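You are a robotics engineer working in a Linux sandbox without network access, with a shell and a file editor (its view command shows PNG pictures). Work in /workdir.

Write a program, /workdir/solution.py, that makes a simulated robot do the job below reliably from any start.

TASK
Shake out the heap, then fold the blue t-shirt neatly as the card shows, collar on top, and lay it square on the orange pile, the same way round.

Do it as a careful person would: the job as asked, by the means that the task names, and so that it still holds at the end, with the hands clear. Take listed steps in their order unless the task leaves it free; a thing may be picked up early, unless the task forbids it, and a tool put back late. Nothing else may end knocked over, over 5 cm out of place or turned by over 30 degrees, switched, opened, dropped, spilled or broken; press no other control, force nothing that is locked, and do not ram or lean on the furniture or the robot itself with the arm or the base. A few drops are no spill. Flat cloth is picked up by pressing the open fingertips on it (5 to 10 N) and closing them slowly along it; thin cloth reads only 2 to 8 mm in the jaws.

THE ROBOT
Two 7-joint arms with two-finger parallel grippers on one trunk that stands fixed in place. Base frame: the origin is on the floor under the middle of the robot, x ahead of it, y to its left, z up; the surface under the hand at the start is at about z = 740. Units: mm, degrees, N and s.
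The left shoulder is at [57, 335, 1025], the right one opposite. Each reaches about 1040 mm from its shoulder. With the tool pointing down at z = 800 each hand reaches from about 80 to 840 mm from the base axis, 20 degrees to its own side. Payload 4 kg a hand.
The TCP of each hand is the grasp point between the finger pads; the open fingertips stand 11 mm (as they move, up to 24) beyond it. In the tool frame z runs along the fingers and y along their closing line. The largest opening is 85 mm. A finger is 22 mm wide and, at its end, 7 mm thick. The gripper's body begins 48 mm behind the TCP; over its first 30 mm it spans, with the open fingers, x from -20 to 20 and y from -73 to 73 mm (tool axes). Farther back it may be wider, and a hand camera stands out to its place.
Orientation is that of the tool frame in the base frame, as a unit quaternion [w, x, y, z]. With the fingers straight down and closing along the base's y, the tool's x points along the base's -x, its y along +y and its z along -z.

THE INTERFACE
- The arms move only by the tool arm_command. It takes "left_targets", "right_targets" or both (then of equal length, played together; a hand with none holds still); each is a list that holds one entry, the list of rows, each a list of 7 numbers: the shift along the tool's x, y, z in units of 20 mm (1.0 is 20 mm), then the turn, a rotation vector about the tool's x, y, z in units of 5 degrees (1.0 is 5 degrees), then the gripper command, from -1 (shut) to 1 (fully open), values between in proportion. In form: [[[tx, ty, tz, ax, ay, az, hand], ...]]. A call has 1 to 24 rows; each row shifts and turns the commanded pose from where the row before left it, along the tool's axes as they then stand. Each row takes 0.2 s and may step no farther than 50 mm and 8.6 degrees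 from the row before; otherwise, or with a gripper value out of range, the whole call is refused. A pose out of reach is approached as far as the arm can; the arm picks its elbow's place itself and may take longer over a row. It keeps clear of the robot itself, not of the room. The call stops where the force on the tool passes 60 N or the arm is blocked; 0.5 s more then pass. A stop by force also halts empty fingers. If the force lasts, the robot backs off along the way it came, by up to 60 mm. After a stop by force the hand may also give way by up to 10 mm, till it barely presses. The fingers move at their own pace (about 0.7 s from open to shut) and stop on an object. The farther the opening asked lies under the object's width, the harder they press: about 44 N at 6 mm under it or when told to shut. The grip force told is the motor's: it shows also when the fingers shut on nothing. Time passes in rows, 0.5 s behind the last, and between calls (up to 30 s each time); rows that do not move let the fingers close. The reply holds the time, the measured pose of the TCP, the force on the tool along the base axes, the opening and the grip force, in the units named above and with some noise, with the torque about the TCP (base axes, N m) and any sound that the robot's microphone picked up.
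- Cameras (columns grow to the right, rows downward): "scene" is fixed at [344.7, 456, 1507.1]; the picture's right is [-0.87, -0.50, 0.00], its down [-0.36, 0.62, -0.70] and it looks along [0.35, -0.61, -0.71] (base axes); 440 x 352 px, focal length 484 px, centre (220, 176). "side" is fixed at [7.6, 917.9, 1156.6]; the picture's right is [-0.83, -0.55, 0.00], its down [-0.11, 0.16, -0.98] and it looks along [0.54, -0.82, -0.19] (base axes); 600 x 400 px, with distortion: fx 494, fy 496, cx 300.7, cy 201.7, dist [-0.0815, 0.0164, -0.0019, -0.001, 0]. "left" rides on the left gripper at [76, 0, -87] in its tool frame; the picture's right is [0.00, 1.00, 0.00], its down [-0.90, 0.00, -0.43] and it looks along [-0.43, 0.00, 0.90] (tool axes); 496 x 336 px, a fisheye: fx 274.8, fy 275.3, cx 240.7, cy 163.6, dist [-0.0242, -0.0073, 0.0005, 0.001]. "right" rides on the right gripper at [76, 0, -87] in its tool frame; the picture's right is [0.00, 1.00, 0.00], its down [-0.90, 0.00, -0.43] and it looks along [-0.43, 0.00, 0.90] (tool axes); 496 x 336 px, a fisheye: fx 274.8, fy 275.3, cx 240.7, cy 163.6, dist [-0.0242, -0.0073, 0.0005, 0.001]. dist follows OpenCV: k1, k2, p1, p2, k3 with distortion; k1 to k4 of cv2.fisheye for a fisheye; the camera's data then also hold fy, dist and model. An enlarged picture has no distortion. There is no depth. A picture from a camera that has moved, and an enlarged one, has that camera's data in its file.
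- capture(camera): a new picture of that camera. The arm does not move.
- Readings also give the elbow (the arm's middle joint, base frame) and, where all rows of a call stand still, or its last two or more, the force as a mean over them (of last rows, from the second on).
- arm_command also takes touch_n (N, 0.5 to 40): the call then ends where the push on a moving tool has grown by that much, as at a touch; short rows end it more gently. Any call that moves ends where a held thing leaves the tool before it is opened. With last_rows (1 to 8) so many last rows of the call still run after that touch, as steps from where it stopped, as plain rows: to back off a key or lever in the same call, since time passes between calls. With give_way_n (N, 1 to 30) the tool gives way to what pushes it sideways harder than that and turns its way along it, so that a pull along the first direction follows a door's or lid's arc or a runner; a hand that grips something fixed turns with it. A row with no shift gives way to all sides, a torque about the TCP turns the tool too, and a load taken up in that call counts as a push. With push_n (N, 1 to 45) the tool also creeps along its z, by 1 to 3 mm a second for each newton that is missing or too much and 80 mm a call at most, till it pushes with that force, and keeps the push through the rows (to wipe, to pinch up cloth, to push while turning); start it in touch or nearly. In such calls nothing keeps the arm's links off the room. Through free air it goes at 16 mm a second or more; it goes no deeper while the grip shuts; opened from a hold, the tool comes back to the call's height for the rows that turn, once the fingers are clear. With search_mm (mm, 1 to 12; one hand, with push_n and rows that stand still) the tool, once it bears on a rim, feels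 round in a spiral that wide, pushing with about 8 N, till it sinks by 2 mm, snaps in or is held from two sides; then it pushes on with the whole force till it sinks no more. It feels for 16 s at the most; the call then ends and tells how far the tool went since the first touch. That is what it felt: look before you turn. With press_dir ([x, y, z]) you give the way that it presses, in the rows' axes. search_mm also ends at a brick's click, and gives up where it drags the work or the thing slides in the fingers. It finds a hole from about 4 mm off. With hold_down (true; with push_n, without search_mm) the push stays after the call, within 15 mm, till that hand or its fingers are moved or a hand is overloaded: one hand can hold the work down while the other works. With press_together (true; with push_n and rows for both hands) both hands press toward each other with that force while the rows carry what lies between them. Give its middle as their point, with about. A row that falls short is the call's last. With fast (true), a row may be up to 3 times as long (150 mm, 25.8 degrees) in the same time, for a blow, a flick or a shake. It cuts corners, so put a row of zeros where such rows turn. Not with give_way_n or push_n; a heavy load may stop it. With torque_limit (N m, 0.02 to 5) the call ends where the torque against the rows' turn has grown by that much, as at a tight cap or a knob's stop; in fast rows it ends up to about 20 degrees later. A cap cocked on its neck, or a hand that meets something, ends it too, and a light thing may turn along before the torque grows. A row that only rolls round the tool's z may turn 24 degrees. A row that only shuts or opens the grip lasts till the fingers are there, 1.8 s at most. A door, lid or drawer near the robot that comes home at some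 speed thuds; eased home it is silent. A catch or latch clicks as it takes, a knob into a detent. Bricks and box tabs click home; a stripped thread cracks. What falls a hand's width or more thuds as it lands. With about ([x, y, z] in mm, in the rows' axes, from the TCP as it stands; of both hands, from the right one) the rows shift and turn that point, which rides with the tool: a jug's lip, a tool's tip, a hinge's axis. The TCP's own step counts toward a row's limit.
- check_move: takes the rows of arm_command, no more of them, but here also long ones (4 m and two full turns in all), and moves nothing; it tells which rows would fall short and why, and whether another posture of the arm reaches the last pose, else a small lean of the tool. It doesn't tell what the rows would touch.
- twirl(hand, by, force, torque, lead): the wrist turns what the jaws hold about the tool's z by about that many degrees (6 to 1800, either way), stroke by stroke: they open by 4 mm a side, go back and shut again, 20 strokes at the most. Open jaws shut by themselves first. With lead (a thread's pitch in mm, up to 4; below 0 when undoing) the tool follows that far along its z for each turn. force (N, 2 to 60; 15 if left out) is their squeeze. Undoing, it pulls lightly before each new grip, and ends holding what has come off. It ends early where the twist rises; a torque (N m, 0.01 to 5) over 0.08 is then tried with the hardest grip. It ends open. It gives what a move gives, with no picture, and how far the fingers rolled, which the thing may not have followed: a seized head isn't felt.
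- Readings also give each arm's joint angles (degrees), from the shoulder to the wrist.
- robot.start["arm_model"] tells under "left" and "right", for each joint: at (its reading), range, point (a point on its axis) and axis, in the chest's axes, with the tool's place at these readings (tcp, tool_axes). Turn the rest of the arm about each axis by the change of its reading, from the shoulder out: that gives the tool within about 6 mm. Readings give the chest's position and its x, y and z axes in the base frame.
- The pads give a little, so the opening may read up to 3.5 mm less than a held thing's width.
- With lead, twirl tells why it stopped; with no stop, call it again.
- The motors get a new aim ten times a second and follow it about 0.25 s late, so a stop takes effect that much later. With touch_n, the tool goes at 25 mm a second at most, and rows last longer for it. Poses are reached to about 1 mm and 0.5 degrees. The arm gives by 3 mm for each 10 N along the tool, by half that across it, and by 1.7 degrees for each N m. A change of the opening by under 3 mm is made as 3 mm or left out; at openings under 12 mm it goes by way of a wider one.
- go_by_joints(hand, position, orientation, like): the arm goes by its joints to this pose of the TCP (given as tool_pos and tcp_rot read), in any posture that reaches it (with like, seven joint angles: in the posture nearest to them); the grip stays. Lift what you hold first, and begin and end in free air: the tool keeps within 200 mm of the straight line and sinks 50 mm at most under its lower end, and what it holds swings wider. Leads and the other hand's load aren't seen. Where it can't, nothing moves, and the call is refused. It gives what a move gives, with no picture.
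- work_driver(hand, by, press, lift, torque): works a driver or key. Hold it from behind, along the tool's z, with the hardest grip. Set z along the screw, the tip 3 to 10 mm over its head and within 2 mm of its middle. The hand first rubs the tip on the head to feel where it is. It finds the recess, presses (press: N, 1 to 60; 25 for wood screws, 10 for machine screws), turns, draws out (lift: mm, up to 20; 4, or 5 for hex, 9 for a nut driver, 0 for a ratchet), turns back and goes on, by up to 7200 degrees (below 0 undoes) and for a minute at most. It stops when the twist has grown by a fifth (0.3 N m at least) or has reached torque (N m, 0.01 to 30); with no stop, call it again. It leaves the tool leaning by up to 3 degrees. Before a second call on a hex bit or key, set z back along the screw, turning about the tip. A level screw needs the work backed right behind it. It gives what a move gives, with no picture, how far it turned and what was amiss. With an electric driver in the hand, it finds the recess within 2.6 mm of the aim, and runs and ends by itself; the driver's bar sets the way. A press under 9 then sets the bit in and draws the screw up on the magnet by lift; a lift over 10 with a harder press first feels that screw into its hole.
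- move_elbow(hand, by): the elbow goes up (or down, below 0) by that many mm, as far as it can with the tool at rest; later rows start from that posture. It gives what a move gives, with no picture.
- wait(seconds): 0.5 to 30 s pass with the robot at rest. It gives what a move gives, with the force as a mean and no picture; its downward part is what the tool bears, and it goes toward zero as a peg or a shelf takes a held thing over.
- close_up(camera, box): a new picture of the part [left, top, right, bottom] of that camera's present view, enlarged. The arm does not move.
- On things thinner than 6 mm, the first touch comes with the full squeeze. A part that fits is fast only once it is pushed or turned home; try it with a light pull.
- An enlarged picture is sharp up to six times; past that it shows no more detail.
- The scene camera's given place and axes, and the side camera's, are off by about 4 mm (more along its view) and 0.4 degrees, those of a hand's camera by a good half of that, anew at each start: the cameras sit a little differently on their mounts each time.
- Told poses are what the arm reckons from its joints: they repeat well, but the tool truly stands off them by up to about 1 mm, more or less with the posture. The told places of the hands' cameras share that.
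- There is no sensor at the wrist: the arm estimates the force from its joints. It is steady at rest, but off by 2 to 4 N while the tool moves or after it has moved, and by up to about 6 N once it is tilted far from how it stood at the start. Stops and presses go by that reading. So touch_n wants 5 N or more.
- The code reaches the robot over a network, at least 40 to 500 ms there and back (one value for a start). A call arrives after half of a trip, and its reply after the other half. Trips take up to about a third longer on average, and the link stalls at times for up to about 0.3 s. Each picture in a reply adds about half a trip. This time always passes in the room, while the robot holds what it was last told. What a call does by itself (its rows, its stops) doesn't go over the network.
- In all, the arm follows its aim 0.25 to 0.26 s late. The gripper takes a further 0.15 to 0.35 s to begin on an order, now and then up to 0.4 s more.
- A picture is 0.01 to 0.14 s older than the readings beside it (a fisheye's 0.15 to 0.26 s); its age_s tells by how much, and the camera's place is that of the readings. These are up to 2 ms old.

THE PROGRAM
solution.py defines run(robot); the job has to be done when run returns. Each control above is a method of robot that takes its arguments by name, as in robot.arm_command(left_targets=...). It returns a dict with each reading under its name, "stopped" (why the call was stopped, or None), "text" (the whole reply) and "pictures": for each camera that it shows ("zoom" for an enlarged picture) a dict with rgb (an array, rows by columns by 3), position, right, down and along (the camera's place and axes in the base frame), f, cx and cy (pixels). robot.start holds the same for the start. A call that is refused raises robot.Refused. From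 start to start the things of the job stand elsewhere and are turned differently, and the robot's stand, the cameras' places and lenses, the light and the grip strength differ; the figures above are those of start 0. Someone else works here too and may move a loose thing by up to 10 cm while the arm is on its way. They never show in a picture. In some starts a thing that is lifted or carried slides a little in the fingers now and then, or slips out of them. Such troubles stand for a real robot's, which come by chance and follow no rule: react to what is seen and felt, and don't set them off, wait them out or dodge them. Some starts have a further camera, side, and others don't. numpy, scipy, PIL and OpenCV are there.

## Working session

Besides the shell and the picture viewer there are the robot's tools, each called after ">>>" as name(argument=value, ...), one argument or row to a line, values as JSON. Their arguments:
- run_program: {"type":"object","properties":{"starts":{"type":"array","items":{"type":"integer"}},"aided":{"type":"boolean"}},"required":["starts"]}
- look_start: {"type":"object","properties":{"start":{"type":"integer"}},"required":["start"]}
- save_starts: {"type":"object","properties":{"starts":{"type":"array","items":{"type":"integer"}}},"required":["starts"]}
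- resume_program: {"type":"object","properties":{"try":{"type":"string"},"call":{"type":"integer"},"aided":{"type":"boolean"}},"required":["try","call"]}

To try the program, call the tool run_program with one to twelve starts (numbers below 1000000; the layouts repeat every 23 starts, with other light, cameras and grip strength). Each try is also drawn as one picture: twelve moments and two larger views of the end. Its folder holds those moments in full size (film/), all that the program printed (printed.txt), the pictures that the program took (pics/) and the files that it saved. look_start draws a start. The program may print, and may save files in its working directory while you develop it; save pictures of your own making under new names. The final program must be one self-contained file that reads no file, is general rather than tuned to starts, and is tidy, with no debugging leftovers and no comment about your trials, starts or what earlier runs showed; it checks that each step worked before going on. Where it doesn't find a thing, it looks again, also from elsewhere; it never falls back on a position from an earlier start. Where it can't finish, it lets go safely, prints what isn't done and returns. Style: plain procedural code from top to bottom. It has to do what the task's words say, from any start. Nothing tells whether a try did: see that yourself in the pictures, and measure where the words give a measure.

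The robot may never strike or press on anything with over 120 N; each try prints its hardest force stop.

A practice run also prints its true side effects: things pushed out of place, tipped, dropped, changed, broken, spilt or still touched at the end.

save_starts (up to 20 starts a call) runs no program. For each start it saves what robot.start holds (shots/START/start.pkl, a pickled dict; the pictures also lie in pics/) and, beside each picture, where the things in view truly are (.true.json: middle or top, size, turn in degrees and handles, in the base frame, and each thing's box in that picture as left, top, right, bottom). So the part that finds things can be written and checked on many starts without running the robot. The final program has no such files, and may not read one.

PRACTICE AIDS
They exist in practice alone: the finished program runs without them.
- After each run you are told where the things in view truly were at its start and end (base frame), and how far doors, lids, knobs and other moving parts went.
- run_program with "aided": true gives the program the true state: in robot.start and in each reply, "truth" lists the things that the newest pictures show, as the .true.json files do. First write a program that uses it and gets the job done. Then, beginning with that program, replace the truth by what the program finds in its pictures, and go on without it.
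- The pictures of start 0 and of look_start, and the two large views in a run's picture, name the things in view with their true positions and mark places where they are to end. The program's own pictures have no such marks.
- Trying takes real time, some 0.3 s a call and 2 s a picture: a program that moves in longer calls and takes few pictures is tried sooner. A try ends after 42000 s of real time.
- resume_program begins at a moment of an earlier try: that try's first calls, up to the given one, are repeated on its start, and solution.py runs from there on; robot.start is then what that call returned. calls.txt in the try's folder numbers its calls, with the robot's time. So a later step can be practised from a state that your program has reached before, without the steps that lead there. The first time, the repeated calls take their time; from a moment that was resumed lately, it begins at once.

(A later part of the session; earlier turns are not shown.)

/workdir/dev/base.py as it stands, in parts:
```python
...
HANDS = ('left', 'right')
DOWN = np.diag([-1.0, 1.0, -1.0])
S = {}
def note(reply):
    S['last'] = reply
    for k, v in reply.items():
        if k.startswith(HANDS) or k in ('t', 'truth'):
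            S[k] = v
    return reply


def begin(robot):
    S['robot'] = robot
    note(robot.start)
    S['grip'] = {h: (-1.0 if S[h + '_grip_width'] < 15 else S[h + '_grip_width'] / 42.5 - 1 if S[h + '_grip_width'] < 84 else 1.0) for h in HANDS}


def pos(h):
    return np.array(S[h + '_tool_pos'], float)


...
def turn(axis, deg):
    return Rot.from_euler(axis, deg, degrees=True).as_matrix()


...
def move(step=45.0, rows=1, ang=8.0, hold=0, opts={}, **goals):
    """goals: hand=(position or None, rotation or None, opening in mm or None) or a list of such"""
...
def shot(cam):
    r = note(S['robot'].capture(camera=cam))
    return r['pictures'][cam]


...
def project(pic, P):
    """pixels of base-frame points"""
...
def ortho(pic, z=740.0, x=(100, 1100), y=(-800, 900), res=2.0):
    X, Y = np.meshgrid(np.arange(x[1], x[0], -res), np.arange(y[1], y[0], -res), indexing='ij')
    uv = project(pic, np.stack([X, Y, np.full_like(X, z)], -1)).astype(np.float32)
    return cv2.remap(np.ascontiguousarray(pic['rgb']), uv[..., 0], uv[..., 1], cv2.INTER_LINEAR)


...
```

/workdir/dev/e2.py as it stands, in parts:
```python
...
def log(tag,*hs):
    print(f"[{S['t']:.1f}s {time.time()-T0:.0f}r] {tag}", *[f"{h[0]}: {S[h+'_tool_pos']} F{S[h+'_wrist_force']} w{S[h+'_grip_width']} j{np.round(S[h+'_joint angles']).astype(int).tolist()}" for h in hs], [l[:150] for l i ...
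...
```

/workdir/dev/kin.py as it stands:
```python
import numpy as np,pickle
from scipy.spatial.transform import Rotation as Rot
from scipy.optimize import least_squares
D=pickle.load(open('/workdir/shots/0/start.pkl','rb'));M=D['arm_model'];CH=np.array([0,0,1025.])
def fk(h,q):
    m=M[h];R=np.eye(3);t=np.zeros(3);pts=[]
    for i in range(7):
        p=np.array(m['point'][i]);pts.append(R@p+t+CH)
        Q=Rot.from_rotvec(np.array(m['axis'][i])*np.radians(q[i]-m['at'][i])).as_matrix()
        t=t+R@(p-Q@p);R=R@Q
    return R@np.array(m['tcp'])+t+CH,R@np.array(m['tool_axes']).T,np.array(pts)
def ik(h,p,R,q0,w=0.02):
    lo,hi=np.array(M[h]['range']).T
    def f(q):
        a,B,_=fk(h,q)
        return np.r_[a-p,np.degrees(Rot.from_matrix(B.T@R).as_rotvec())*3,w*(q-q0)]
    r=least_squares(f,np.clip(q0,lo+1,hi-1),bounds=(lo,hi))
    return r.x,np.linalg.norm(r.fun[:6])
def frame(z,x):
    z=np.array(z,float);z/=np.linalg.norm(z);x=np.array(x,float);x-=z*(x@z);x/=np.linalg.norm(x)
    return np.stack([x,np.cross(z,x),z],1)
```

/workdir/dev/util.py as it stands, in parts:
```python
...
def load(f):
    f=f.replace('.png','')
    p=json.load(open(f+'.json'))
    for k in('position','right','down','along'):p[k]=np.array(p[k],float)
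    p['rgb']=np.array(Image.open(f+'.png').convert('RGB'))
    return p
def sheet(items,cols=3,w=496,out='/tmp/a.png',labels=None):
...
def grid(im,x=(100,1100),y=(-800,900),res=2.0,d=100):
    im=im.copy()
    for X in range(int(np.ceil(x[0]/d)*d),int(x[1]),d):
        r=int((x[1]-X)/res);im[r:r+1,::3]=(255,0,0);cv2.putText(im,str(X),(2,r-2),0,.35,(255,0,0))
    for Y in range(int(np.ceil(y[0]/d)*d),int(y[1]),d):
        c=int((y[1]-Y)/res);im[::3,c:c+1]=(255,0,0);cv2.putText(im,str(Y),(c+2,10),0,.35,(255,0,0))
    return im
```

```bash
cd /workdir/dev; python3 - <<'E'
from util import *
from base import *
import pickle
L=[]
def feats(rgb):
    f=cv2.GaussianBlur(rgb.astype(np.float32),(0,0),0.8)+6
    l=np.log(f);return l[...,2]-l[...,0],l[...,2]-l[...,1],l[...,1]-l[...,0]
for s in range(20):
    d=pickle.load(open(f'../shots/{s}/start.pkl','rb'))
    out=[]
    for h in ('left','right'):
        p=d['pictures'][h];t=[t for t in d.get('truth',[]) if 'blue' in t['name']] or [t for t in json.load(open(f'../shots/{s}/pics/000_{h}.true.json'))['things'] if 'blue' in t['name']]
        if not t: continue
        c=np.array(t[0]['centre'])
        g=np.stack(np.meshgrid(np.arange(-50,50,5),np.arange(-50,50,5),[0]),-1).reshape(-1,3)
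        a=project(p,c+g).astype(int);b=project(p,np.array([c[0]-100,c[1]+(150 if h=='left' else -200),740])+g).astype(int)
        F=np.stack(feats(p['rgb']),-1)
        ok=lambda a:a[(a[:,0]>=0)&(a[:,0]<496)&(a[:,1]>=0)&(a[:,1]<336)]
        a=ok(a);b=ok(b)
        out.append(f"{h[0]} shirt {np.median(p['rgb'][a[:,1],a[:,0]],0).astype(int)} {np.round(np.median(F[a[:,1],a[:,0]],0)[:2],2)} table {np.median(p['rgb'][b[:,1],b[:,0]],0).astype(int)} {np.round(np.median(F[b[:,1],b[:,0]],0)[:2],2)}")
    print(s,' | '.join(out))
E
```

```text
0 l shirt [ 71 111 153] [0.7  0.31] table [150 165 156] [ 0.04 -0.05] | r shirt [102 149 191] [0.6  0.24] table [164 180 175] [ 0.06 -0.03]
1 l shirt [ 75 108 122] [0.55 0.22] table [146 162 158] [ 0.08 -0.02] | r shirt [ 91 138 187] [0.67 0.29] table [164 182 181] [ 0.09 -0.01]
2 l shirt [ 81 117 156] [0.62 0.28] table [154 164 155] [ 0.01 -0.05] | r shirt [111 153 196] [0.55 0.25] table [165 176 171] [ 0.03 -0.03]
3 l shirt [119 167 209] [0.55 0.21] table [177 193 189] [ 0.06 -0.02] | r shirt [107 146 188] [0.64 0.28] table [197 209 205] [ 0.04 -0.02]
4 l shirt [ 64  94 120] [0.65 0.27] table [134 145 141] [ 0.05 -0.03] | r shirt [108 157 195] [0.59 0.22] table [172 191 188] [ 0.08 -0.02]
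5 l shirt [ 93 139 186] [0.66 0.28] table [174 188 183] [ 0.05 -0.03] | r shirt [111 160 206] [0.58 0.25] table [185 200 199] [ 0.07 -0.01]
6 l shirt [104 148 195] [0.61 0.26] table [191 203 193] [ 0.01 -0.05] | r shirt [ 97 143 190] [0.64 0.27] table [172 192 187] [ 0.08 -0.03]
7 l shirt [107 158 203] [0.61 0.24] table [179 196 188] [ 0.05 -0.04] | r shirt [100 146 189] [0.6  0.25] table [186 197 186] [-0.   -0.06]
8 l shirt [ 50  77 111] [0.67 0.31] table [135 149 149] [0.1 0. ] | r shirt [ 96 117 144] [0.46 0.2 ] table [166 184 189] [0.12 0.02]
9 l shirt [ 91 151 216] [0.83 0.35] table [177 208 213] [0.18 0.03] | r shirt [103 156 200] [0.63 0.24] table [168 188 185] [ 0.09 -0.02]
10 l shirt [132 176 212] [0.46 0.18] table [198 206 195] [-0.01 -0.06] | r shirt [100 148 192] [0.63 0.26] table [175 194 189] [ 0.07 -0.02]
11 l shirt [ 97 147 195] [0.67 0.28] table [173 190 187] [ 0.08 -0.02] | r shirt [110 155 192] [0.55 0.2 ] table [170 190 187] [ 0.09 -0.02]
12 l shirt [ 82 137 192] [0.84 0.36] table [173 204 211] [0.19 0.03] | r shirt [ 96 137 176] [0.6  0.21] table [145 166 168] [0.14 0.02]
13 l shirt [ 88 113 146] [0.55 0.25] table [173 178 169] [-0.02 -0.05] | r shirt [ 85 130 183] [0.72 0.33] table [178 193 191] [ 0.07 -0.01]
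14 l shirt [100 149 198] [0.65 0.27] table [172 188 185] [ 0.07 -0.01] | r shirt [101 144 188] [0.6  0.25] table [161 178 178] [0.1 0. ]
15 l shirt [105 158 205] [0.64 0.25] table [186 203 198] [ 0.06 -0.02] | r shirt [110 164 212] [0.61 0.24] table [184 202 200] [ 0.08 -0.01]
16 l shirt [ 94 135 176] [0.6  0.26] table [154 167 164] [ 0.06 -0.02] | r shirt [ 94 137 184] [0.66 0.31] table [169 183 186] [0.09 0.01]
17 l shirt [47 62 79] [-0.01 -0.  ] table [149 159 154] [ 0.03 -0.04] | r shirt [ 90 138 186] [0.69 0.29] table [150 171 173] [0.14 0.01]
18 l shirt [ 99 159 220] [0.77 0.31] table [183 209 222] [0.19 0.06] | r shirt [ 95 141 185] [0.63 0.26] table [156 170 170] [0.08 0.  ]
19 l shirt [ 95 140 186] [0.63 0.28] table [179 190 187] [ 0.04 -0.02] | r shirt [103 147 188] [0.57 0.23] table [179 192 189] [ 0.05 -0.02]
```

```bash
cd /workdir/dev; cat > vis.py <<'E'


X0, X1, Y0, Y1, RES = 120.0, 920.0, -760.0, 640.0, 2.0
TIP = 24.0
T0 = time.time()


def log(tag, *hs):
    with open('log.txt', 'a') as f:
        print(f"[{S['robot']._n} {S['t']:.1f}s {time.time()-T0:.0f}r] {tag}", *[f"{h[0]}: {np.round(S[h+'_tool_pos']).astype(int).tolist()} Fz{S[h+'_wrist_force'][2]} w{S[h+'_grip_width']} j{np.round(S[h+'_joint angles']).astype(int).tolist()}" for h in hs], *[l[:170] for l in S['last']['text'].split('\n') if 'reach' in l or 'sound' in l or 'heard' in l], S['last']['stopped'] or '', file=f)


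def logtruth():
    for t in S.get('truth') or []:
        if 'blue' in t['name']:
            with open('log.txt', 'a') as f:
                print('   truth', np.array(t['own_corners'] + [t['neck']]).astype(int).tolist(), t['lies_open'], t['top_z'], file=f)


def frame(az=0.0, lean=0.0, lean_az=None):
    """Fingers down with the camera toward azimuth az, then the fingers swung up by lean toward lean_az."""
    a = np.radians(az if lean_az is None else lean_az)
    swing = Rot.from_rotvec(np.radians(lean) * np.array([np.sin(a), -np.cos(a), 0])).as_matrix()
    return swing @ turn('z', az + 180) @ DOWN


def to_xy(px):
    px = np.asarray(px, float)
    return np.stack([X1 - px[..., 1] * RES, Y1 - px[..., 0] * RES], -1)


def to_px(xy):
    xy = np.asarray(xy, float)
    return np.stack([(Y1 - xy[..., 1]) / RES, (X1 - xy[..., 0]) / RES], -1)


def top(pic, z=743.0):
    return ortho(pic, z, (X0, X1), (Y0, Y1), RES)


def disc(mm):
    n = int(round(mm / RES)) * 2 + 1
    return cv2.getStructuringElement(cv2.MORPH_ELLIPSE, (n, n))


def chroma(img):
    l = np.log(cv2.GaussianBlur(img.astype(np.float32), (0, 0), 0.7) + 6)
    br, gr = l[..., 2] - l[..., 0], l[..., 1] - l[..., 0]
    tab = (img.min(2) > 70) & (np.abs(br - 0.08) < 0.2) & (gr > 0.02) & (gr < 0.2)
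    return br - np.median(br[tab]), gr - np.median(gr[tab])


def biggest(mask):
    n, lab, st, _ = cv2.connectedComponentsWithStats(mask.astype(np.uint8))
    return lab == 1 + np.argmax(st[1:, 4]) if n > 1 else np.zeros_like(mask, bool)


def filled(mask):
    cs, _ = cv2.findContours(mask.astype(np.uint8), cv2.RETR_EXTERNAL, cv2.CHAIN_APPROX_NONE)
    return cv2.drawContours(np.zeros(mask.shape, np.uint8), cs, -1, 1, -1) > 0


def shirt_mask(img):
    br, gr = chroma(img)
    blue = (br > 0.25) & (img[..., 2] > 25)
    yellow = (br < -0.45) & (gr > -0.33) & (img[..., 0] > 110)
    core = biggest(cv2.morphologyEx(blue.astype(np.uint8), cv2.MORPH_OPEN, disc(3)))
    yellow &= cv2.dilate(core.astype(np.uint8), disc(50)) > 0
    m = cv2.morphologyEx((blue | yellow).astype(np.uint8), cv2.MORPH_CLOSE, disc(4))
    m = cv2.morphologyEx(m, cv2.MORPH_OPEN, disc(2))
    n, lab = cv2.connectedComponents(m)
    m = filled(lab == np.bincount(lab[core & (lab > 0)]).argmax())
    return m, yellow & m


def pile_mask(img):
    br, gr = chroma(img)
    return filled(biggest(cv2.morphologyEx(((br < -0.6) & (gr < -0.3)).astype(np.uint8), cv2.MORPH_OPEN, disc(6))))


def points(mask):
    r, c = np.nonzero(mask)
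    return to_xy(np.stack([c, r], -1))


def outline(mask):
    cs, _ = cv2.findContours(mask.astype(np.uint8), cv2.RETR_EXTERNAL, cv2.CHAIN_APPROX_NONE)
    return to_xy(max(cs, key=len)[:, 0])


def unit(v):
    v = np.asarray(v, float)
    return v / np.linalg.norm(v)


def azim(v):
    return float(np.degrees(np.arctan2(v[1], v[0])))


def heading(deg):
    return np.array([np.cos(np.radians(deg)), np.sin(np.radians(deg))])


def wrap(a, span=360.0):
    return (a + span / 2) % span - span / 2


def save(name, img, marks=()):
    img = np.ascontiguousarray(img).copy()
    for m in marks:
        cv2.circle(img, tuple(int(v) for v in to_px(m[:2])), 4, (255, 0, 0), 1)
    cv2.imwrite(f"v{S['robot']._n:03d}_{name}.png", img[..., ::-1])


def quat(R):
    x, y, z, w = Rot.from_matrix(R).as_quat()
    return [float(w), float(x), float(y), float(z)]
E
cat > e3.py <<'E'


SIDE = {'left': 1.0, 'right': -1.0}


def park(h):
    return (np.array([400, S['yc'] + 400 * SIDE[h], 1230]), frame(0, 25), 85)


def lookpose():
    return (np.array([430, S['yc'], 1290]), frame(0, 22), 85)


def tip_of(mask, p, inset=18):
    P = points(mask)
    d = unit(p - P[np.linalg.norm(P - p, axis=1) < 50].mean(0))
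    return p - d * inset, d


def pinch(goals, w=45):
    """goals: hand -> (xy, camera azimuth)"""
    z = 740 + TIP
    move(**{h: [([*p, z + 110], frame(a), w), ([*p, z + 8],)] for h, (p, a) in goals.items()}); log('down', *goals)
    move(**{h: (None,) for h in goals}, rows=2, opts=dict(push_n=7)); log('push', *goals)
    move(**{h: [(None, None, v) for v in (0.5 * w, 0)] for h in goals}, opts=dict(push_n=7)); log('shut', *goals)


def cam_az(h, closing_az):
    return -25 * SIDE[h] + wrap(closing_az + 90 + 25 * SIDE[h], 180)


def look(h, name):
    pic = shot(h); logtruth()
    img = top(pic)
    m, y = shirt_mask(img)
    S['img'] = img
    return m


def hang_and_lay():
    yc = S['yc']
    p = pos('right')
    move(right=[(p + [0, 0, 130],), ([490, yc + 250, 1400], frame(45, 70))]); log('hang', 'right'); logtruth()
    move(right=([490, yc - 310, 790], frame(0, 0)), step=48); log('laid', 'right')


def two_lay(L):
    yc = S['yc']
    pl, pr = pos('left'), pos('right')
    move(left=[(pl + [0, 0, 130],), ([620, yc + L / 2, 1230], frame(-90, 35, -20))],
         right=[(pr + [0, 0, 130],), ([620, yc - L / 2, 1230], frame(90, 35, 20))]); log('hang2', *HANDS); logtruth()
    shot('scene')
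    move(left=([300, yc + L / 2, 785], frame(-90, 0)), right=([300, yc - L / 2, 785], frame(90, 0))); log('laid2', *HANDS)
    move(left=[(None, None, 50)] * 2 + [(pos('left') + [0, 0, 100],), park('left')], right=[(None, None, 50)] * 2 + [(pos('right') + [0, 0, 100],), lookpose()]); log('away', *HANDS)


def run(robot):
    begin(robot)
    pile = points(pile_mask(top(robot.start['pictures']['left'], 775)))
    S['yc'] = yc = pile[:, 1].mean() - 455
    for h, like in (('left', [-20, 5, -30, 80, 5, 80, -10]), ('right', [10, 5, -20, 70, 5, 90, -20])):
        p, R, _ = park(h) if h == 'left' else lookpose()
        note(robot.go_by_joints(hand=h, position=p.tolist(), orientation=quat(R), like=like)); log('home', h)
    m = look('right', 'heap')
    O = outline(m); c = points(m).mean(0)
    rest = cv2.morphologyEx(m.astype(np.uint8), cv2.MORPH_OPEN, disc(30))
    dist = cv2.distanceTransform(1 - rest, cv2.DIST_L2, 5)
    px = to_px(O).round().astype(int)
    p = O[np.argmax(dist[px[:, 1], px[:, 0]] * RES + 0.3 * np.linalg.norm(O - c, axis=1))]
    g, d = tip_of(m, p, 12); save('heap', S['img'], [g])
    pinch({'right': (g, cam_az('right', azim(d) + 90))})
    hang_and_lay()
    move(right=[(None, None, 50)] * 2 + [(pos('right') + [0, 0, 100],), lookpose()]); log('away', 'right')
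    m = look('right', 'a')
    O = outline(m); p = O[np.argmax(O[:, 1])]
    g, d = tip_of(m, p); save('a', S['img'], [g])
    pinch({'right': (g, cam_az('right', azim(d) + 90))})
    hang_and_lay()
    move(left=([430, yc + 150, 1290], frame(0, 22), 85)); log('look', 'left')
    m = look('left', 'b')
    O = outline(m); p = O[np.argmax(O[:, 1])]
    g, d = tip_of(m, p); save('b', S['img'], [g])
    L = np.linalg.norm(g - pos('right')[:2])
    pinch({'left': (g, cam_az('left', azim(d) + 90))})
    two_lay(L - 10)
    m = look('right', 'c'); save('c', S['img'])
E
cat base.py vis.py e3.py > ../solution.py; python3 - <<'E'
import sys;sys.path.insert(0,'/workdir')
from solution import *
import pickle
from util import *
print(np.round(frame(0,25),2),np.round(frame(90,35,20),2))
L=[]
for s in range(20):
    d=pickle.load(open(f'../shots/{s}/start.pkl','rb'))
    im=top(d['pictures']['left'],775);print(s,points(pile_mask(im)).mean(0).round(),end='; ')
from kin import *
for h,p,R,q0 in [('left',[400,335,1230],frame([.42,0,-.9],[1,0,0]),[-20, 5, -30, 80, 5, 80, -10]),('right',[430,-65,1290],frame([.37,0,-.93],[1,0,0]),[10, 5, -20, 70, 5, 90, -20])]:
    print(ik(h,np.array(p),R,np.array(q0,float)))
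E
```

```text
[[ 0.91 -0.    0.42]
 [-0.   -1.    0.  ]
 [ 0.42 -0.   -0.91]] [[-0.06  0.84  0.54]
 [ 0.98 -0.06  0.2 ]
 [ 0.2   0.54 -0.82]]
0 [432. 388.]; 1 [444. 392.]; 2 [432. 345.]; 3 [488. 297.]; 4 [449. 389.]; 5 [451. 391.]; 6 [443. 391.]; 7 [440. 289.]; 8 [416. 293.]; 9 [441. 345.]; 10 [431. 340.]; 11 [485. 391.]; 12 [477. 388.]; 13 [447. 294.]; 14 [437. 294.]; 15 [427. 394.]; 16 [440. 343.]; 17 [465. 187.]; 18 [417. 405.]; 19 [433. 352.]; (array([-21.34770085, -13.35099395, -12.93248004,  88.86333454,
        -6.49022044,  79.35668428,   7.89633864]), np.float64(0.009555494733354925))
(array([ 32.19002163,  13.10390518, -21.04662096,  50.82280749,
        22.15724539, 102.04738041, -44.64995823]), np.float64(0.013637516962741692))
```

>>> run_program(
  starts=[0,2,3,5,7,8,9,11,12,14,17,18],
  aided=true,
)

```text
start 0: the program ran to its end; ended at 84 s after 25 calls; force stops 0; side effects: none; picture: runs/005_start0/film.png
truly, at the start (base frame, mm): blue t-shirt middle [573.0, 13.0, 768.0], its own corners (two of the hem, then the upper outer ends) [[522.0, 55.0, 742.0], [513.0, -37.0, 742.0], [530.0, -74.0, 741.0], [566.0, 106.0, 741.0]], the middle of its top edge [656.0, -46.0, 742.0], 20% lying open; folded orange t-shirt middle [435.0, 391.0, 771.0], turned -94.0 degrees; folded orange t-shirt middle [445.0, 391.0, 750.0], turned -96.0 degrees
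truly, at the end (base frame, mm): blue t-shirt middle [335.0, -95.0, 751.0], its own corners (two of the hem, then the upper outer ends) [[403.0, -276.0, 780.0], [329.0, -202.0, 768.0], [415.0, 34.0, 747.0], [506.0, -43.0, 746.0]], the middle of its top edge [284.0, 81.0, 747.0], 44% lying open

start 2: the program ran to its end; ended at 81 s after 25 calls; force stops 0; side effects: none; picture: runs/005_start2/film.png
truly, at the start (base frame, mm): blue t-shirt middle [607.0, -13.0, 768.0], its own corners (two of the hem, then the upper outer ends) [[548.0, 16.0, 742.0], [561.0, -75.0, 742.0], [585.0, -107.0, 741.0], [579.0, 76.0, 741.0]], the middle of its top edge [701.0, -52.0, 742.0], 21% lying open; folded orange t-shirt middle [400.0, 344.0, 771.0], turned -89.0 degrees; folded orange t-shirt middle [410.0, 348.0, 750.0], turned -91.0 degrees; folding card middle [829.0, 101.0, 873.0], turned -85.0 degrees
truly, at the end (base frame, mm): blue t-shirt middle [331.0, -99.0, 752.0], its own corners (two of the hem, then the upper outer ends) [[270.0, -332.0, 766.0], [415.0, -209.0, 742.0], [382.0, 88.0, 747.0], [456.0, -135.0, 741.0]], the middle of its top edge [346.0, 62.0, 742.0], 43% lying open

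start 3: the program ran to its end; ended at 95 s after 25 calls; force stops 0; side effects: none; picture: runs/005_start3/film.png
truly, at the start (base frame, mm): blue t-shirt middle [616.0, -102.0, 768.0], its own corners (two of the hem, then the upper outer ends) [[551.0, -108.0, 742.0], [608.0, -179.0, 742.0], [646.0, -194.0, 741.0], [546.0, -41.0, 741.0]], the middle of its top edge [717.0, -86.0, 742.0], 20% lying open; folded orange t-shirt middle [491.0, 294.0, 771.0], turned -94.0 degrees; folded orange t-shirt middle [501.0, 293.0, 750.0], turned -97.0 degrees
truly, at the end (base frame, mm): blue t-shirt middle [383.0, -180.0, 751.0], its own corners (two of the hem, then the upper outer ends) [[300.0, -330.0, 772.0], [408.0, -217.0, 742.0], [293.0, 48.0, 741.0], [507.0, -285.0, 741.0]], the middle of its top edge [459.0, -46.0, 742.0], 49% lying open

start 5: the program ran to its end; ended at 87 s after 25 calls; force stops 0; side effects: none; picture: runs/005_start5/film.png
truly, at the start (base frame, mm): blue t-shirt middle [612.0, -11.0, 768.0], its own corners (two of the hem, then the upper outer ends) [[556.0, 23.0, 742.0], [560.0, -69.0, 742.0], [582.0, -103.0, 741.0], [591.0, 80.0, 741.0]], the middle of its top edge [702.0, -58.0, 742.0], 20% lying open; folded orange t-shirt middle [453.0, 393.0, 771.0], turned -103.0 degrees; folded orange t-shirt middle [463.0, 392.0, 750.0], turned -105.0 degrees
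truly, at the end (base frame, mm): blue t-shirt middle [372.0, -92.0, 749.0], its own corners (two of the hem, then the upper outer ends) [[286.0, -292.0, 783.0], [456.0, -139.0, 758.0], [300.0, 131.0, 746.0], [470.0, -206.0, 741.0]], the middle of its top edge [474.0, 25.0, 745.0], 51% lying open

start 7: the program ran to its end; ended at 99 s after 25 calls; force stops 0; side effects: none; picture: runs/005_start7/film.png
truly, at the start (base frame, mm): blue t-shirt middle [589.0, -161.0, 768.0], its own corners (two of the hem, then the upper outer ends) [[524.0, -150.0, 742.0], [563.0, -234.0, 742.0], [596.0, -257.0, 741.0], [535.0, -84.0, 741.0]], the middle of its top edge [690.0, -169.0, 742.0], 20% lying open; folded orange t-shirt middle [442.0, 292.0, 771.0], turned -81.0 degrees; folded orange t-shirt middle [454.0, 303.0, 750.0], turned -84.0 degrees; folding card middle [827.0, -29.0, 873.0], turned -92.0 degrees
truly, at the end (base frame, mm): blue t-shirt middle [340.0, -173.0, 751.0], its own corners (two of the hem, then the upper outer ends) [[414.0, -330.0, 759.0], [400.0, -340.0, 748.0], [352.0, -36.0, 745.0], [492.0, -115.0, 742.0]], the middle of its top edge [294.0, -14.0, 756.0], 43% lying open

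start 8: the program ran to its end; ended at 84 s after 25 calls; force stops 0; side effects: none; picture: runs/005_start8/film.png
truly, at the start (base frame, mm): blue t-shirt middle [653.0, -99.0, 768.0], its own corners (two of the hem, then the upper outer ends) [[600.0, -61.0, 742.0], [597.0, -153.0, 742.0], [616.0, -189.0, 741.0], [640.0, -7.0, 741.0]], the middle of its top edge [740.0, -153.0, 742.0], 20% lying open; folded orange t-shirt middle [421.0, 292.0, 771.0], turned -97.0 degrees; folded orange t-shirt middle [431.0, 288.0, 750.0], turned -100.0 degrees
truly, at the end (base frame, mm): blue t-shirt middle [319.0, -166.0, 756.0], its own corners (two of the hem, then the upper outer ends) [[285.0, -332.0, 784.0], [280.0, -290.0, 777.0], [386.0, -50.0, 758.0], [461.0, -72.0, 743.0]], the middle of its top edge [306.0, -20.0, 748.0], 33% lying open

start 9: the program ran to its end; ended at 83 s after 25 calls; force stops 0; side effects: none; picture: runs/005_start9/film.png
truly, at the start (base frame, mm): blue t-shirt middle [598.0, -23.0, 768.0], its own corners (two of the hem, then the upper outer ends) [[547.0, 19.0, 742.0], [538.0, -73.0, 742.0], [555.0, -110.0, 741.0], [590.0, 70.0, 741.0]], the middle of its top edge [681.0, -82.0, 742.0], 21% lying open; folded orange t-shirt middle [418.0, 342.0, 771.0], turned -81.0 degrees; folded orange t-shirt middle [429.0, 353.0, 750.0], turned -84.0 degrees
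truly, at the end (base frame, mm): blue t-shirt middle [344.0, -125.0, 752.0], its own corners (two of the hem, then the upper outer ends) [[316.0, -299.0, 771.0], [268.0, -331.0, 755.0], [421.0, -41.0, 753.0], [518.0, -68.0, 746.0]], the middle of its top edge [317.0, 53.0, 751.0], 47% lying open

start 11: the program ran to its end; ended at 89 s after 25 calls; force stops 0; side effects: none; picture: runs/005_start11/film.png
truly, at the start (base frame, mm): blue t-shirt middle [617.0, -69.0, 768.0], its own corners (two of the hem, then the upper outer ends) [[559.0, -38.0, 742.0], [569.0, -130.0, 742.0], [594.0, -162.0, 741.0], [591.0, 21.0, 741.0]], the middle of its top edge [711.0, -109.0, 742.0], 20% lying open; folded orange t-shirt middle [494.0, 394.0, 771.0], turned -85.0 degrees; folded orange t-shirt middle [506.0, 401.0, 750.0], turned -88.0 degrees
truly, at the end (base frame, mm): blue t-shirt middle [370.0, -78.0, 749.0], its own corners (two of the hem, then the upper outer ends) [[320.0, -245.0, 775.0], [437.0, -120.0, 749.0], [303.0, 145.0, 747.0], [502.0, -169.0, 741.0]], the middle of its top edge [474.0, 60.0, 742.0], 59% lying open

start 12: the program ran to its end; ended at 91 s after 25 calls; force stops 0; side effects: none; picture: runs/005_start12/film.png
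truly, at the start (base frame, mm): blue t-shirt middle [620.0, -48.0, 768.0], its own corners (two of the hem, then the upper outer ends) [[570.0, -5.0, 742.0], [559.0, -96.0, 742.0], [576.0, -134.0, 741.0], [614.0, 45.0, 741.0]], the middle of its top edge [702.0, -108.0, 742.0], 20% lying open; folded orange t-shirt middle [481.0, 396.0, 771.0], turned -109.0 degrees; folded orange t-shirt middle [490.0, 399.0, 750.0], turned -112.0 degrees
truly, at the end (base frame, mm): blue t-shirt middle [300.0, -55.0, 753.0], its own corners (two of the hem, then the upper outer ends) [[329.0, -206.0, 760.0], [403.0, -122.0, 742.0], [268.0, 109.0, 755.0], [398.0, -44.0, 755.0]], the middle of its top edge [255.0, 82.0, 742.0], 31% lying open

start 14: the program ran to its end; ended at 90 s after 25 calls; force stops 0; side effects: none; picture: runs/005_start14/film.png
truly, at the start (base frame, mm): blue t-shirt middle [577.0, -137.0, 768.0], its own corners (two of the hem, then the upper outer ends) [[514.0, -121.0, 742.0], [544.0, -207.0, 742.0], [576.0, -234.0, 741.0], [531.0, -56.0, 741.0]], the middle of its top edge [677.0, -155.0, 742.0], 21% lying open; folded orange t-shirt middle [442.0, 295.0, 771.0], turned -95.0 degrees; folded orange t-shirt middle [452.0, 293.0, 750.0], turned -98.0 degrees
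truly, at the end (base frame, mm): blue t-shirt middle [342.0, -151.0, 748.0], its own corners (two of the hem, then the upper outer ends) [[296.0, -403.0, 772.0], [446.0, -185.0, 757.0], [245.0, 98.0, 761.0], [489.0, -267.0, 741.0]], the middle of its top edge [434.0, -28.0, 744.0], 54% lying open

start 17: the program ran to its end; ended at 89 s after 25 calls; force stops 0; side effects: none; picture: runs/005_start17/film.png
truly, at the start (base frame, mm): blue t-shirt middle [586.0, -188.0, 768.0], its own corners (two of the hem, then the upper outer ends) [[527.0, -160.0, 742.0], [541.0, -251.0, 742.0], [566.0, -283.0, 741.0], [556.0, -100.0, 741.0]], the middle of its top edge [681.0, -224.0, 742.0], 20% lying open; folded orange t-shirt middle [482.0, 194.0, 771.0], turned -94.0 degrees; folded orange t-shirt middle [492.0, 194.0, 750.0], turned -96.0 degrees
truly, at the end (base frame, mm): blue t-shirt middle [365.0, -288.0, 749.0], its own corners (two of the hem, then the upper outer ends) [[299.0, -460.0, 768.0], [451.0, -310.0, 753.0], [260.0, -56.0, 748.0], [507.0, -395.0, 741.0]], the middle of its top edge [437.0, -153.0, 742.0], 51% lying open

start 18: the program ran to its end; ended at 98 s after 25 calls; force stops 0; side effects: none; picture: runs/005_start18/film.png
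truly, at the start (base frame, mm): blue t-shirt middle [555.0, -72.0, 768.0], its own corners (two of the hem, then the upper outer ends) [[504.0, -30.0, 742.0], [495.0, -122.0, 742.0], [512.0, -159.0, 741.0], [548.0, 21.0, 741.0]], the middle of its top edge [638.0, -131.0, 742.0], 20% lying open; folded orange t-shirt middle [381.0, 392.0, 771.0], turned -73.0 degrees; folded orange t-shirt middle [390.0, 404.0, 750.0], turned -76.0 degrees; folding card middle [820.0, 93.0, 873.0], turned -91.0 degrees
truly, at the end (base frame, mm): blue t-shirt middle [346.0, -44.0, 750.0], its own corners (two of the hem, then the upper outer ends) [[291.0, -286.0, 746.0], [495.0, -178.0, 760.0], [403.0, 130.0, 746.0], [437.0, 5.0, 753.0]], the middle of its top edge [280.0, 131.0, 743.0], 52% lying open
```

```bash
cd /workdir; ls runs/005_start3; cat runs/005_start3/log.txt | cut -c1-220; grep -h -c reach runs/005_*/log.txt | tr '\n' ' '; python3 -c "
import sys;sys.path.insert(0,'dev')
from util import *
L=[];N=[]
for s in [0, 2, 3, 5, 7, 8, 9, 11, 12, 14, 17, 18]:
    for k in ('heap','a','b','c'):
        f=glob.glob(f'runs/005_start{s}/**/v*_{k}.png',recursive=True)[0]
        im=np.array(Image.open(f))
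        yc={17:-260}.get(s,-110);c=int((640-yc)/2)
        L.append(im[60:370,c-200:c+200]);N.append(f'{s}{k}')
sheet(L,cols=8,w=240,labels=N)"
```

```text
calls.txt
film
film.png
log.txt
pics
printed.txt
solution.py
v004_heap.png
v011_a.png
v018_b.png
v026_c.png
[2 8.6s 6r] home l: [400, 242, 1230] Fz1.7 w85.2 j[-6, -12, -20, 87, 2, 79, -14] 
[3 17.7s 12r] home r: [430, -158, 1290] Fz0.3 w85.2 j[15, 4, -21, 62, 14, 97, -32] 
   truth [[551, -108, 742], [608, -179, 742], [646, -194, 741], [546, -41, 741], [717, -86, 742]] 0.2 813.0
[5 21.7s 21r] down r: [731, -97, 772] Fz0.9 w45.2 j[17, 73, -7, 29, 7, 78, -40] 
[6 22.7s 38r] push r: [730, -98, 766] Fz0.9 w45.2 j[17, 74, -7, 30, 7, 77, -40] 
[7 29.9s 190r] shut r: [732, -98, 765] Fz6.6 w4.4 j[18, 74, -7, 29, 7, 77, -40] 
[8 34.5s 274r] hang r: [490, 91, 1396] Fz-0.6 w4.0 j[20, 1, -23, 79, -3, 30, 4] 
   truth [[488, 129, 937], [490, 69, 968], [511, 169, 1209], [419, 125, 1100], [499, 121, 1342]] 0.1 1401.0
[9 38.7s 336r] laid r: [489, -470, 791] Fz1.5 w4.0 j[-9, 39, 14, 105, -14, 38, 31] 
[10 43.6s 368r] away r: [427, -156, 1289] Fz1.2 w85.2 j[31, 3, -4, 63, 13, 96, -32] 
   truth [[496, -101, 746], [448, -165, 742], [520, -329, 744], [403, -201, 781], [479, -430, 753]] 0.36 797.0
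[12 47.3s 376r] down r: [499, -117, 772] Fz2.9 w45.2 j[21, 44, -8, 97, 8, 39, 46] 
[13 48.3s 390r] push r: [499, -117, 770] Fz3.4 w45.2 j[20, 45, -8, 98, 8, 38, 46] 
[14 58.9s 545r] shut r: [500, -117, 766] Fz7.0 w4.4 j[21, 45, -7, 98, 9, 38, 45] 
[15 63.4s 602r] hang r: [492, 91, 1397] Fz-0.9 w4.4 j[22, 1, -22, 78, -2, 30, 3] 
   truth [[511, 108, 1410], [483, 133, 1101], [503, 121, 891], [491, 38, 1063], [512, 142, 957]] 0.1 1410.0
[16 67.6s 659r] laid r: [489, -470, 790] Fz2.7 w4.4 j[-7, 40, 17, 105, -17, 38, 34] 
[17 70.2s 695r] look l: [431, -7, 1291] Fz-0.3 w85.2 j[36, 25, -42, 36, 40, 111, -54] 
   truth [[510, -471, 771], [373, -234, 750], [474, -67, 741], [503, -224, 741], [513, -96, 759]] 0.35 798.0
[19 73.8s 744r] down l: [487, -78, 772] Fz3.3 w45.2 j[22, 64, -49, 72, 49, 65, 4] 
[20 74.8s 757r] push l: [486, -77, 769] Fz2.5 w45.2 j[22, 64, -49, 73, 49, 64, 5] 
[21 81.7s 851r] shut l: [486, -77, 765] Fz6.8 w4.4 j[22, 65, -49, 73, 50, 64, 5] 
[22 86.0s 939r] hang2 l: [620, 32, 1226] Fz0.0 w4.4 j[2, 32, -63, 56, 47, 77, 38] r: [619, -348, 1231] Fz0.1 w4.4 j[-9, 12, 3, 69, -20, 69, 105] 
   truth [[630, -326, 1218], [589, -209, 1000], [634, 43, 1202], [642, -289, 907], [647, -51, 1006]] 0.19 1227.0
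[24 89.4s 989r] laid2 l: [300, 33, 784] Fz1.0 w4.0 j[19, 45, -48, 117, 53, 42, -12] r: [299, -350, 786] Fz2.3 w4.0 j[-3, 26, 2, 144, -4, 10, 100] 
[25 94.4s 1015r] away l: [403, 242, 1231] Fz1.8 w85.2 j[-50, -17, -46, 85, -13, 82, 2] r: [435, -159, 1289] Fz0.0 w84.8 j[17, 4, -19, 61, 14, 97, -32] 
   truth [[300, -330, 772], [408, -217, 742], [293, 48, 741], [507, -285, 741], [459, -46, 742]] 0.49 775.0
0 0 0 0 1 0 0 0 0 0 0 0 
```

View /tmp/a.png

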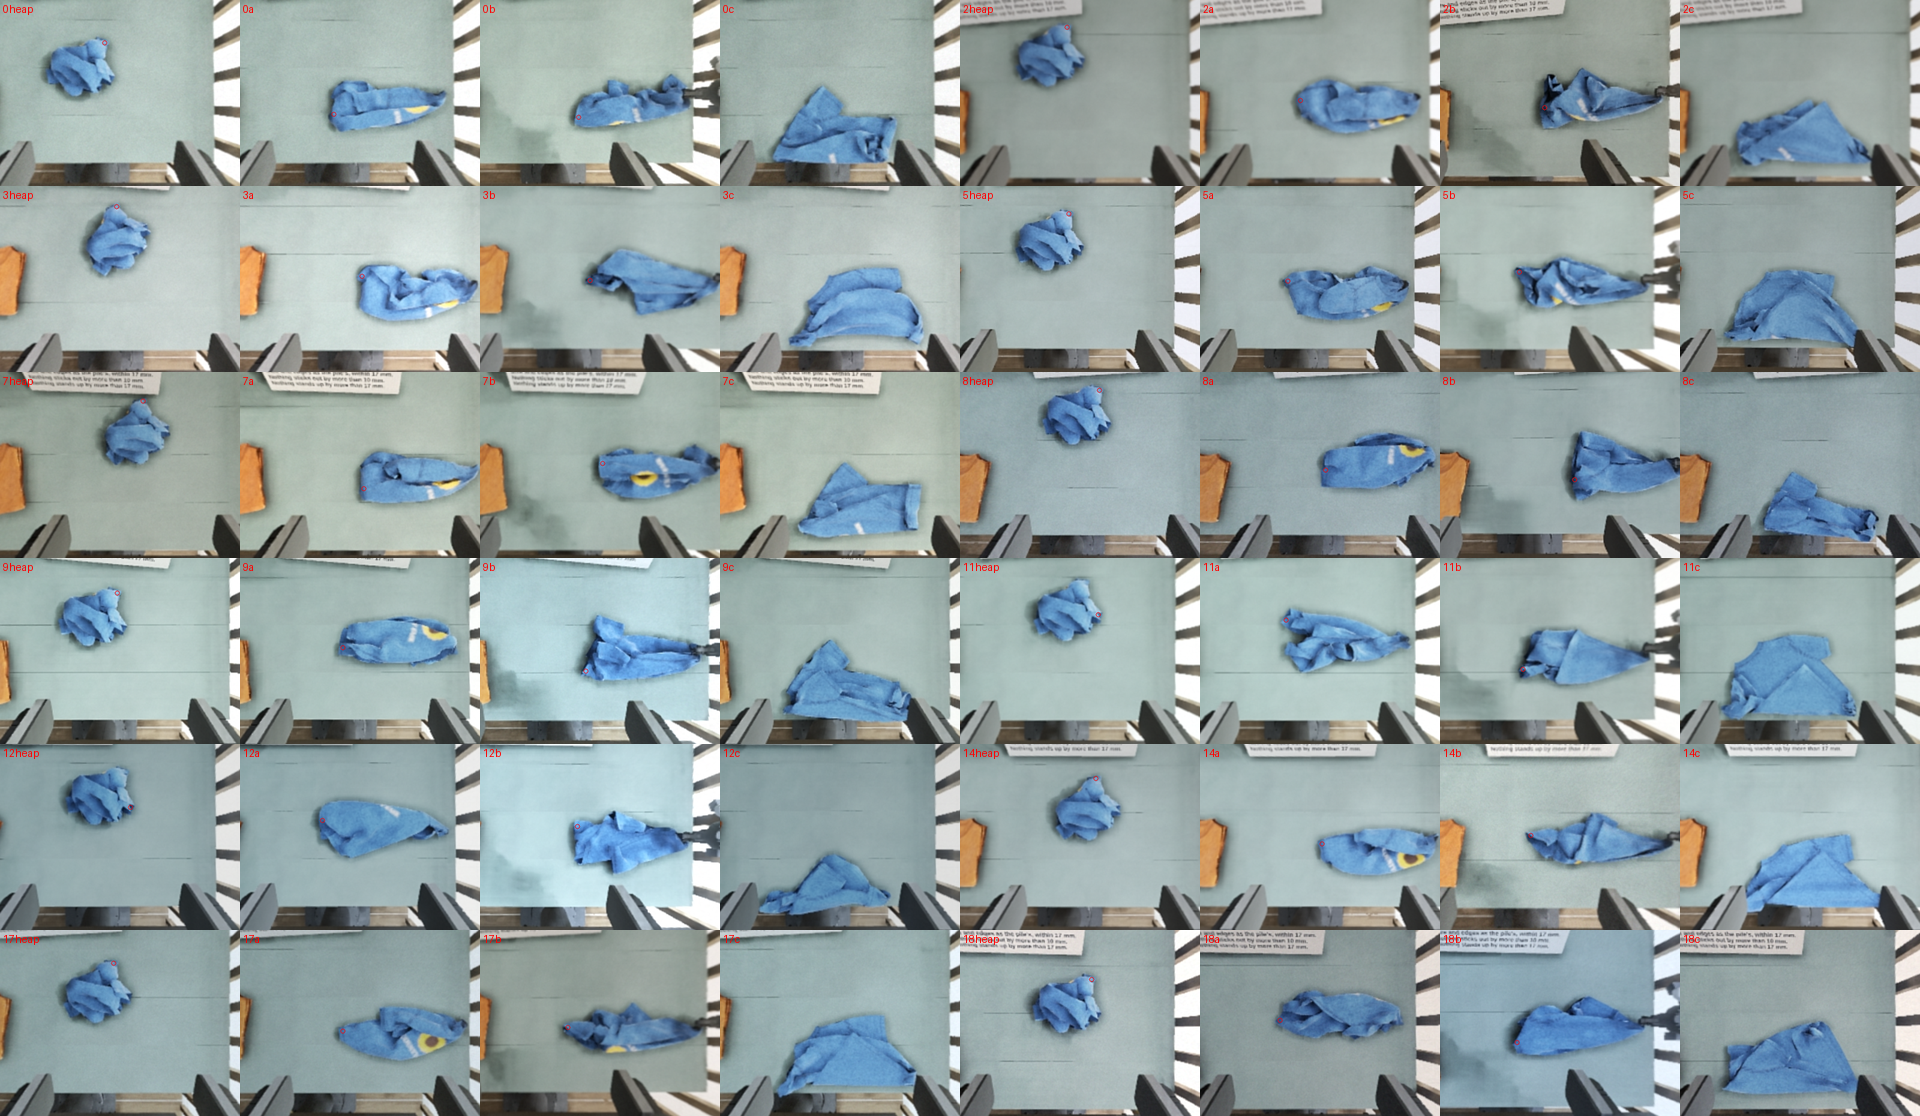

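```bash
cd /workdir; python3 -c "
import sys;sys.path.insert(0,'dev')
from util import *
from base import *
L=[];N=[]
for s in [11,14,5,9]:
    f=sorted(glob.glob(f'runs/005_start{s}/pics/*right.png'))[-1]
    yc={14:-150}.get(s,-80)
    L.append(grid(ortho(load(f),743,(220,620),(yc-300,yc+300),1.0),(220,620),(yc-300,yc+300),1.0));N.append(s)
L+=sorted(glob.glob('runs/005_start11/pics/*scene.png'))[-1:]+sorted(glob.glob('runs/005_start14/pics/*scene.png'))[-1:]
sheet(L,cols=3,w=600)"; grep -h truth runs/005_start{11,14,5}/log.txt
```

```text
   truth [[559, -38, 742], [569, -130, 742], [594, -162, 741], [591, 21, 741], [711, -109, 742]] 0.2 813.0
   truth [[575, 263, 939], [496, 280, 1103], [506, 206, 1400], [504, 168, 953], [486, 253, 1170]] 0.1 1411.0
   truth [[589, 19, 742], [576, -95, 787], [520, -385, 766], [483, -33, 741], [508, -184, 776]] 0.35 796.0
   truth [[517, 204, 1401], [567, 213, 1153], [459, 220, 923], [565, 180, 1046], [507, 188, 954]] 0.1 1409.0
   truth [[508, -379, 765], [554, -162, 752], [415, 18, 748], [509, -95, 749], [513, -9, 760]] 0.35 791.0
   truth [[638, -233, 1213], [647, -119, 1032], [631, 132, 1207], [606, -171, 898], [660, 44, 1015]] 0.17 1239.0
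   truth [[320, -245, 775], [437, -120, 749], [303, 145, 747], [502, -169, 741], [474, 60, 742]] 0.59 788.0
   truth [[514, -121, 742], [544, -207, 742], [576, -234, 741], [531, -56, 741], [677, -155, 742]] 0.21 813.0
   truth [[482, 136, 957], [468, 96, 990], [519, 135, 1209], [514, 158, 1138], [496, 97, 1380]] 0.1 1412.0
   truth [[477, -106, 751], [443, -155, 751], [515, -352, 746], [492, -246, 749], [472, -479, 758]] 0.32 789.0
   truth [[499, 97, 1400], [492, 190, 1108], [506, 156, 876], [539, 135, 1050], [523, 73, 947]] 0.1 1400.0
   truth [[502, -470, 779], [559, -214, 763], [494, -4, 744], [561, -219, 742], [500, -134, 751]] 0.33 794.0
   truth [[628, -374, 1222], [660, -189, 1022], [631, 56, 1212], [627, -267, 915], [643, -31, 1005]] 0.18 1222.0
   truth [[296, -403, 772], [446, -185, 757], [245, 98, 761], [489, -267, 741], [434, -28, 744]] 0.54 774.0
   truth [[556, 23, 742], [560, -69, 742], [582, -103, 741], [591, 80, 741], [702, -58, 742]] 0.2 813.0
   truth [[454, 216, 940], [493, 154, 976], [557, 234, 1203], [431, 246, 1100], [504, 218, 1339]] 0.12 1401.0
   truth [[459, -2, 745], [458, -102, 742], [474, -277, 741], [401, -109, 777], [485, -333, 760]] 0.37 800.0
   truth [[506, 202, 1378], [460, 261, 1176], [511, 222, 928], [507, 131, 1045], [507, 165, 967]] 0.13 1405.0
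   truth [[480, -371, 767], [484, -176, 798], [515, 30, 741], [463, -156, 741], [467, -49, 745]] 0.32 806.0
   truth [[635, -265, 1206], [665, -133, 1020], [636, 121, 1204], [603, -203, 913], [654, 30, 989]] 0.19 1228.0
   truth [[286, -292, 783], [456, -139, 758], [300, 131, 746], [470, -206, 741], [474, 25, 745]] 0.51 796.0
```

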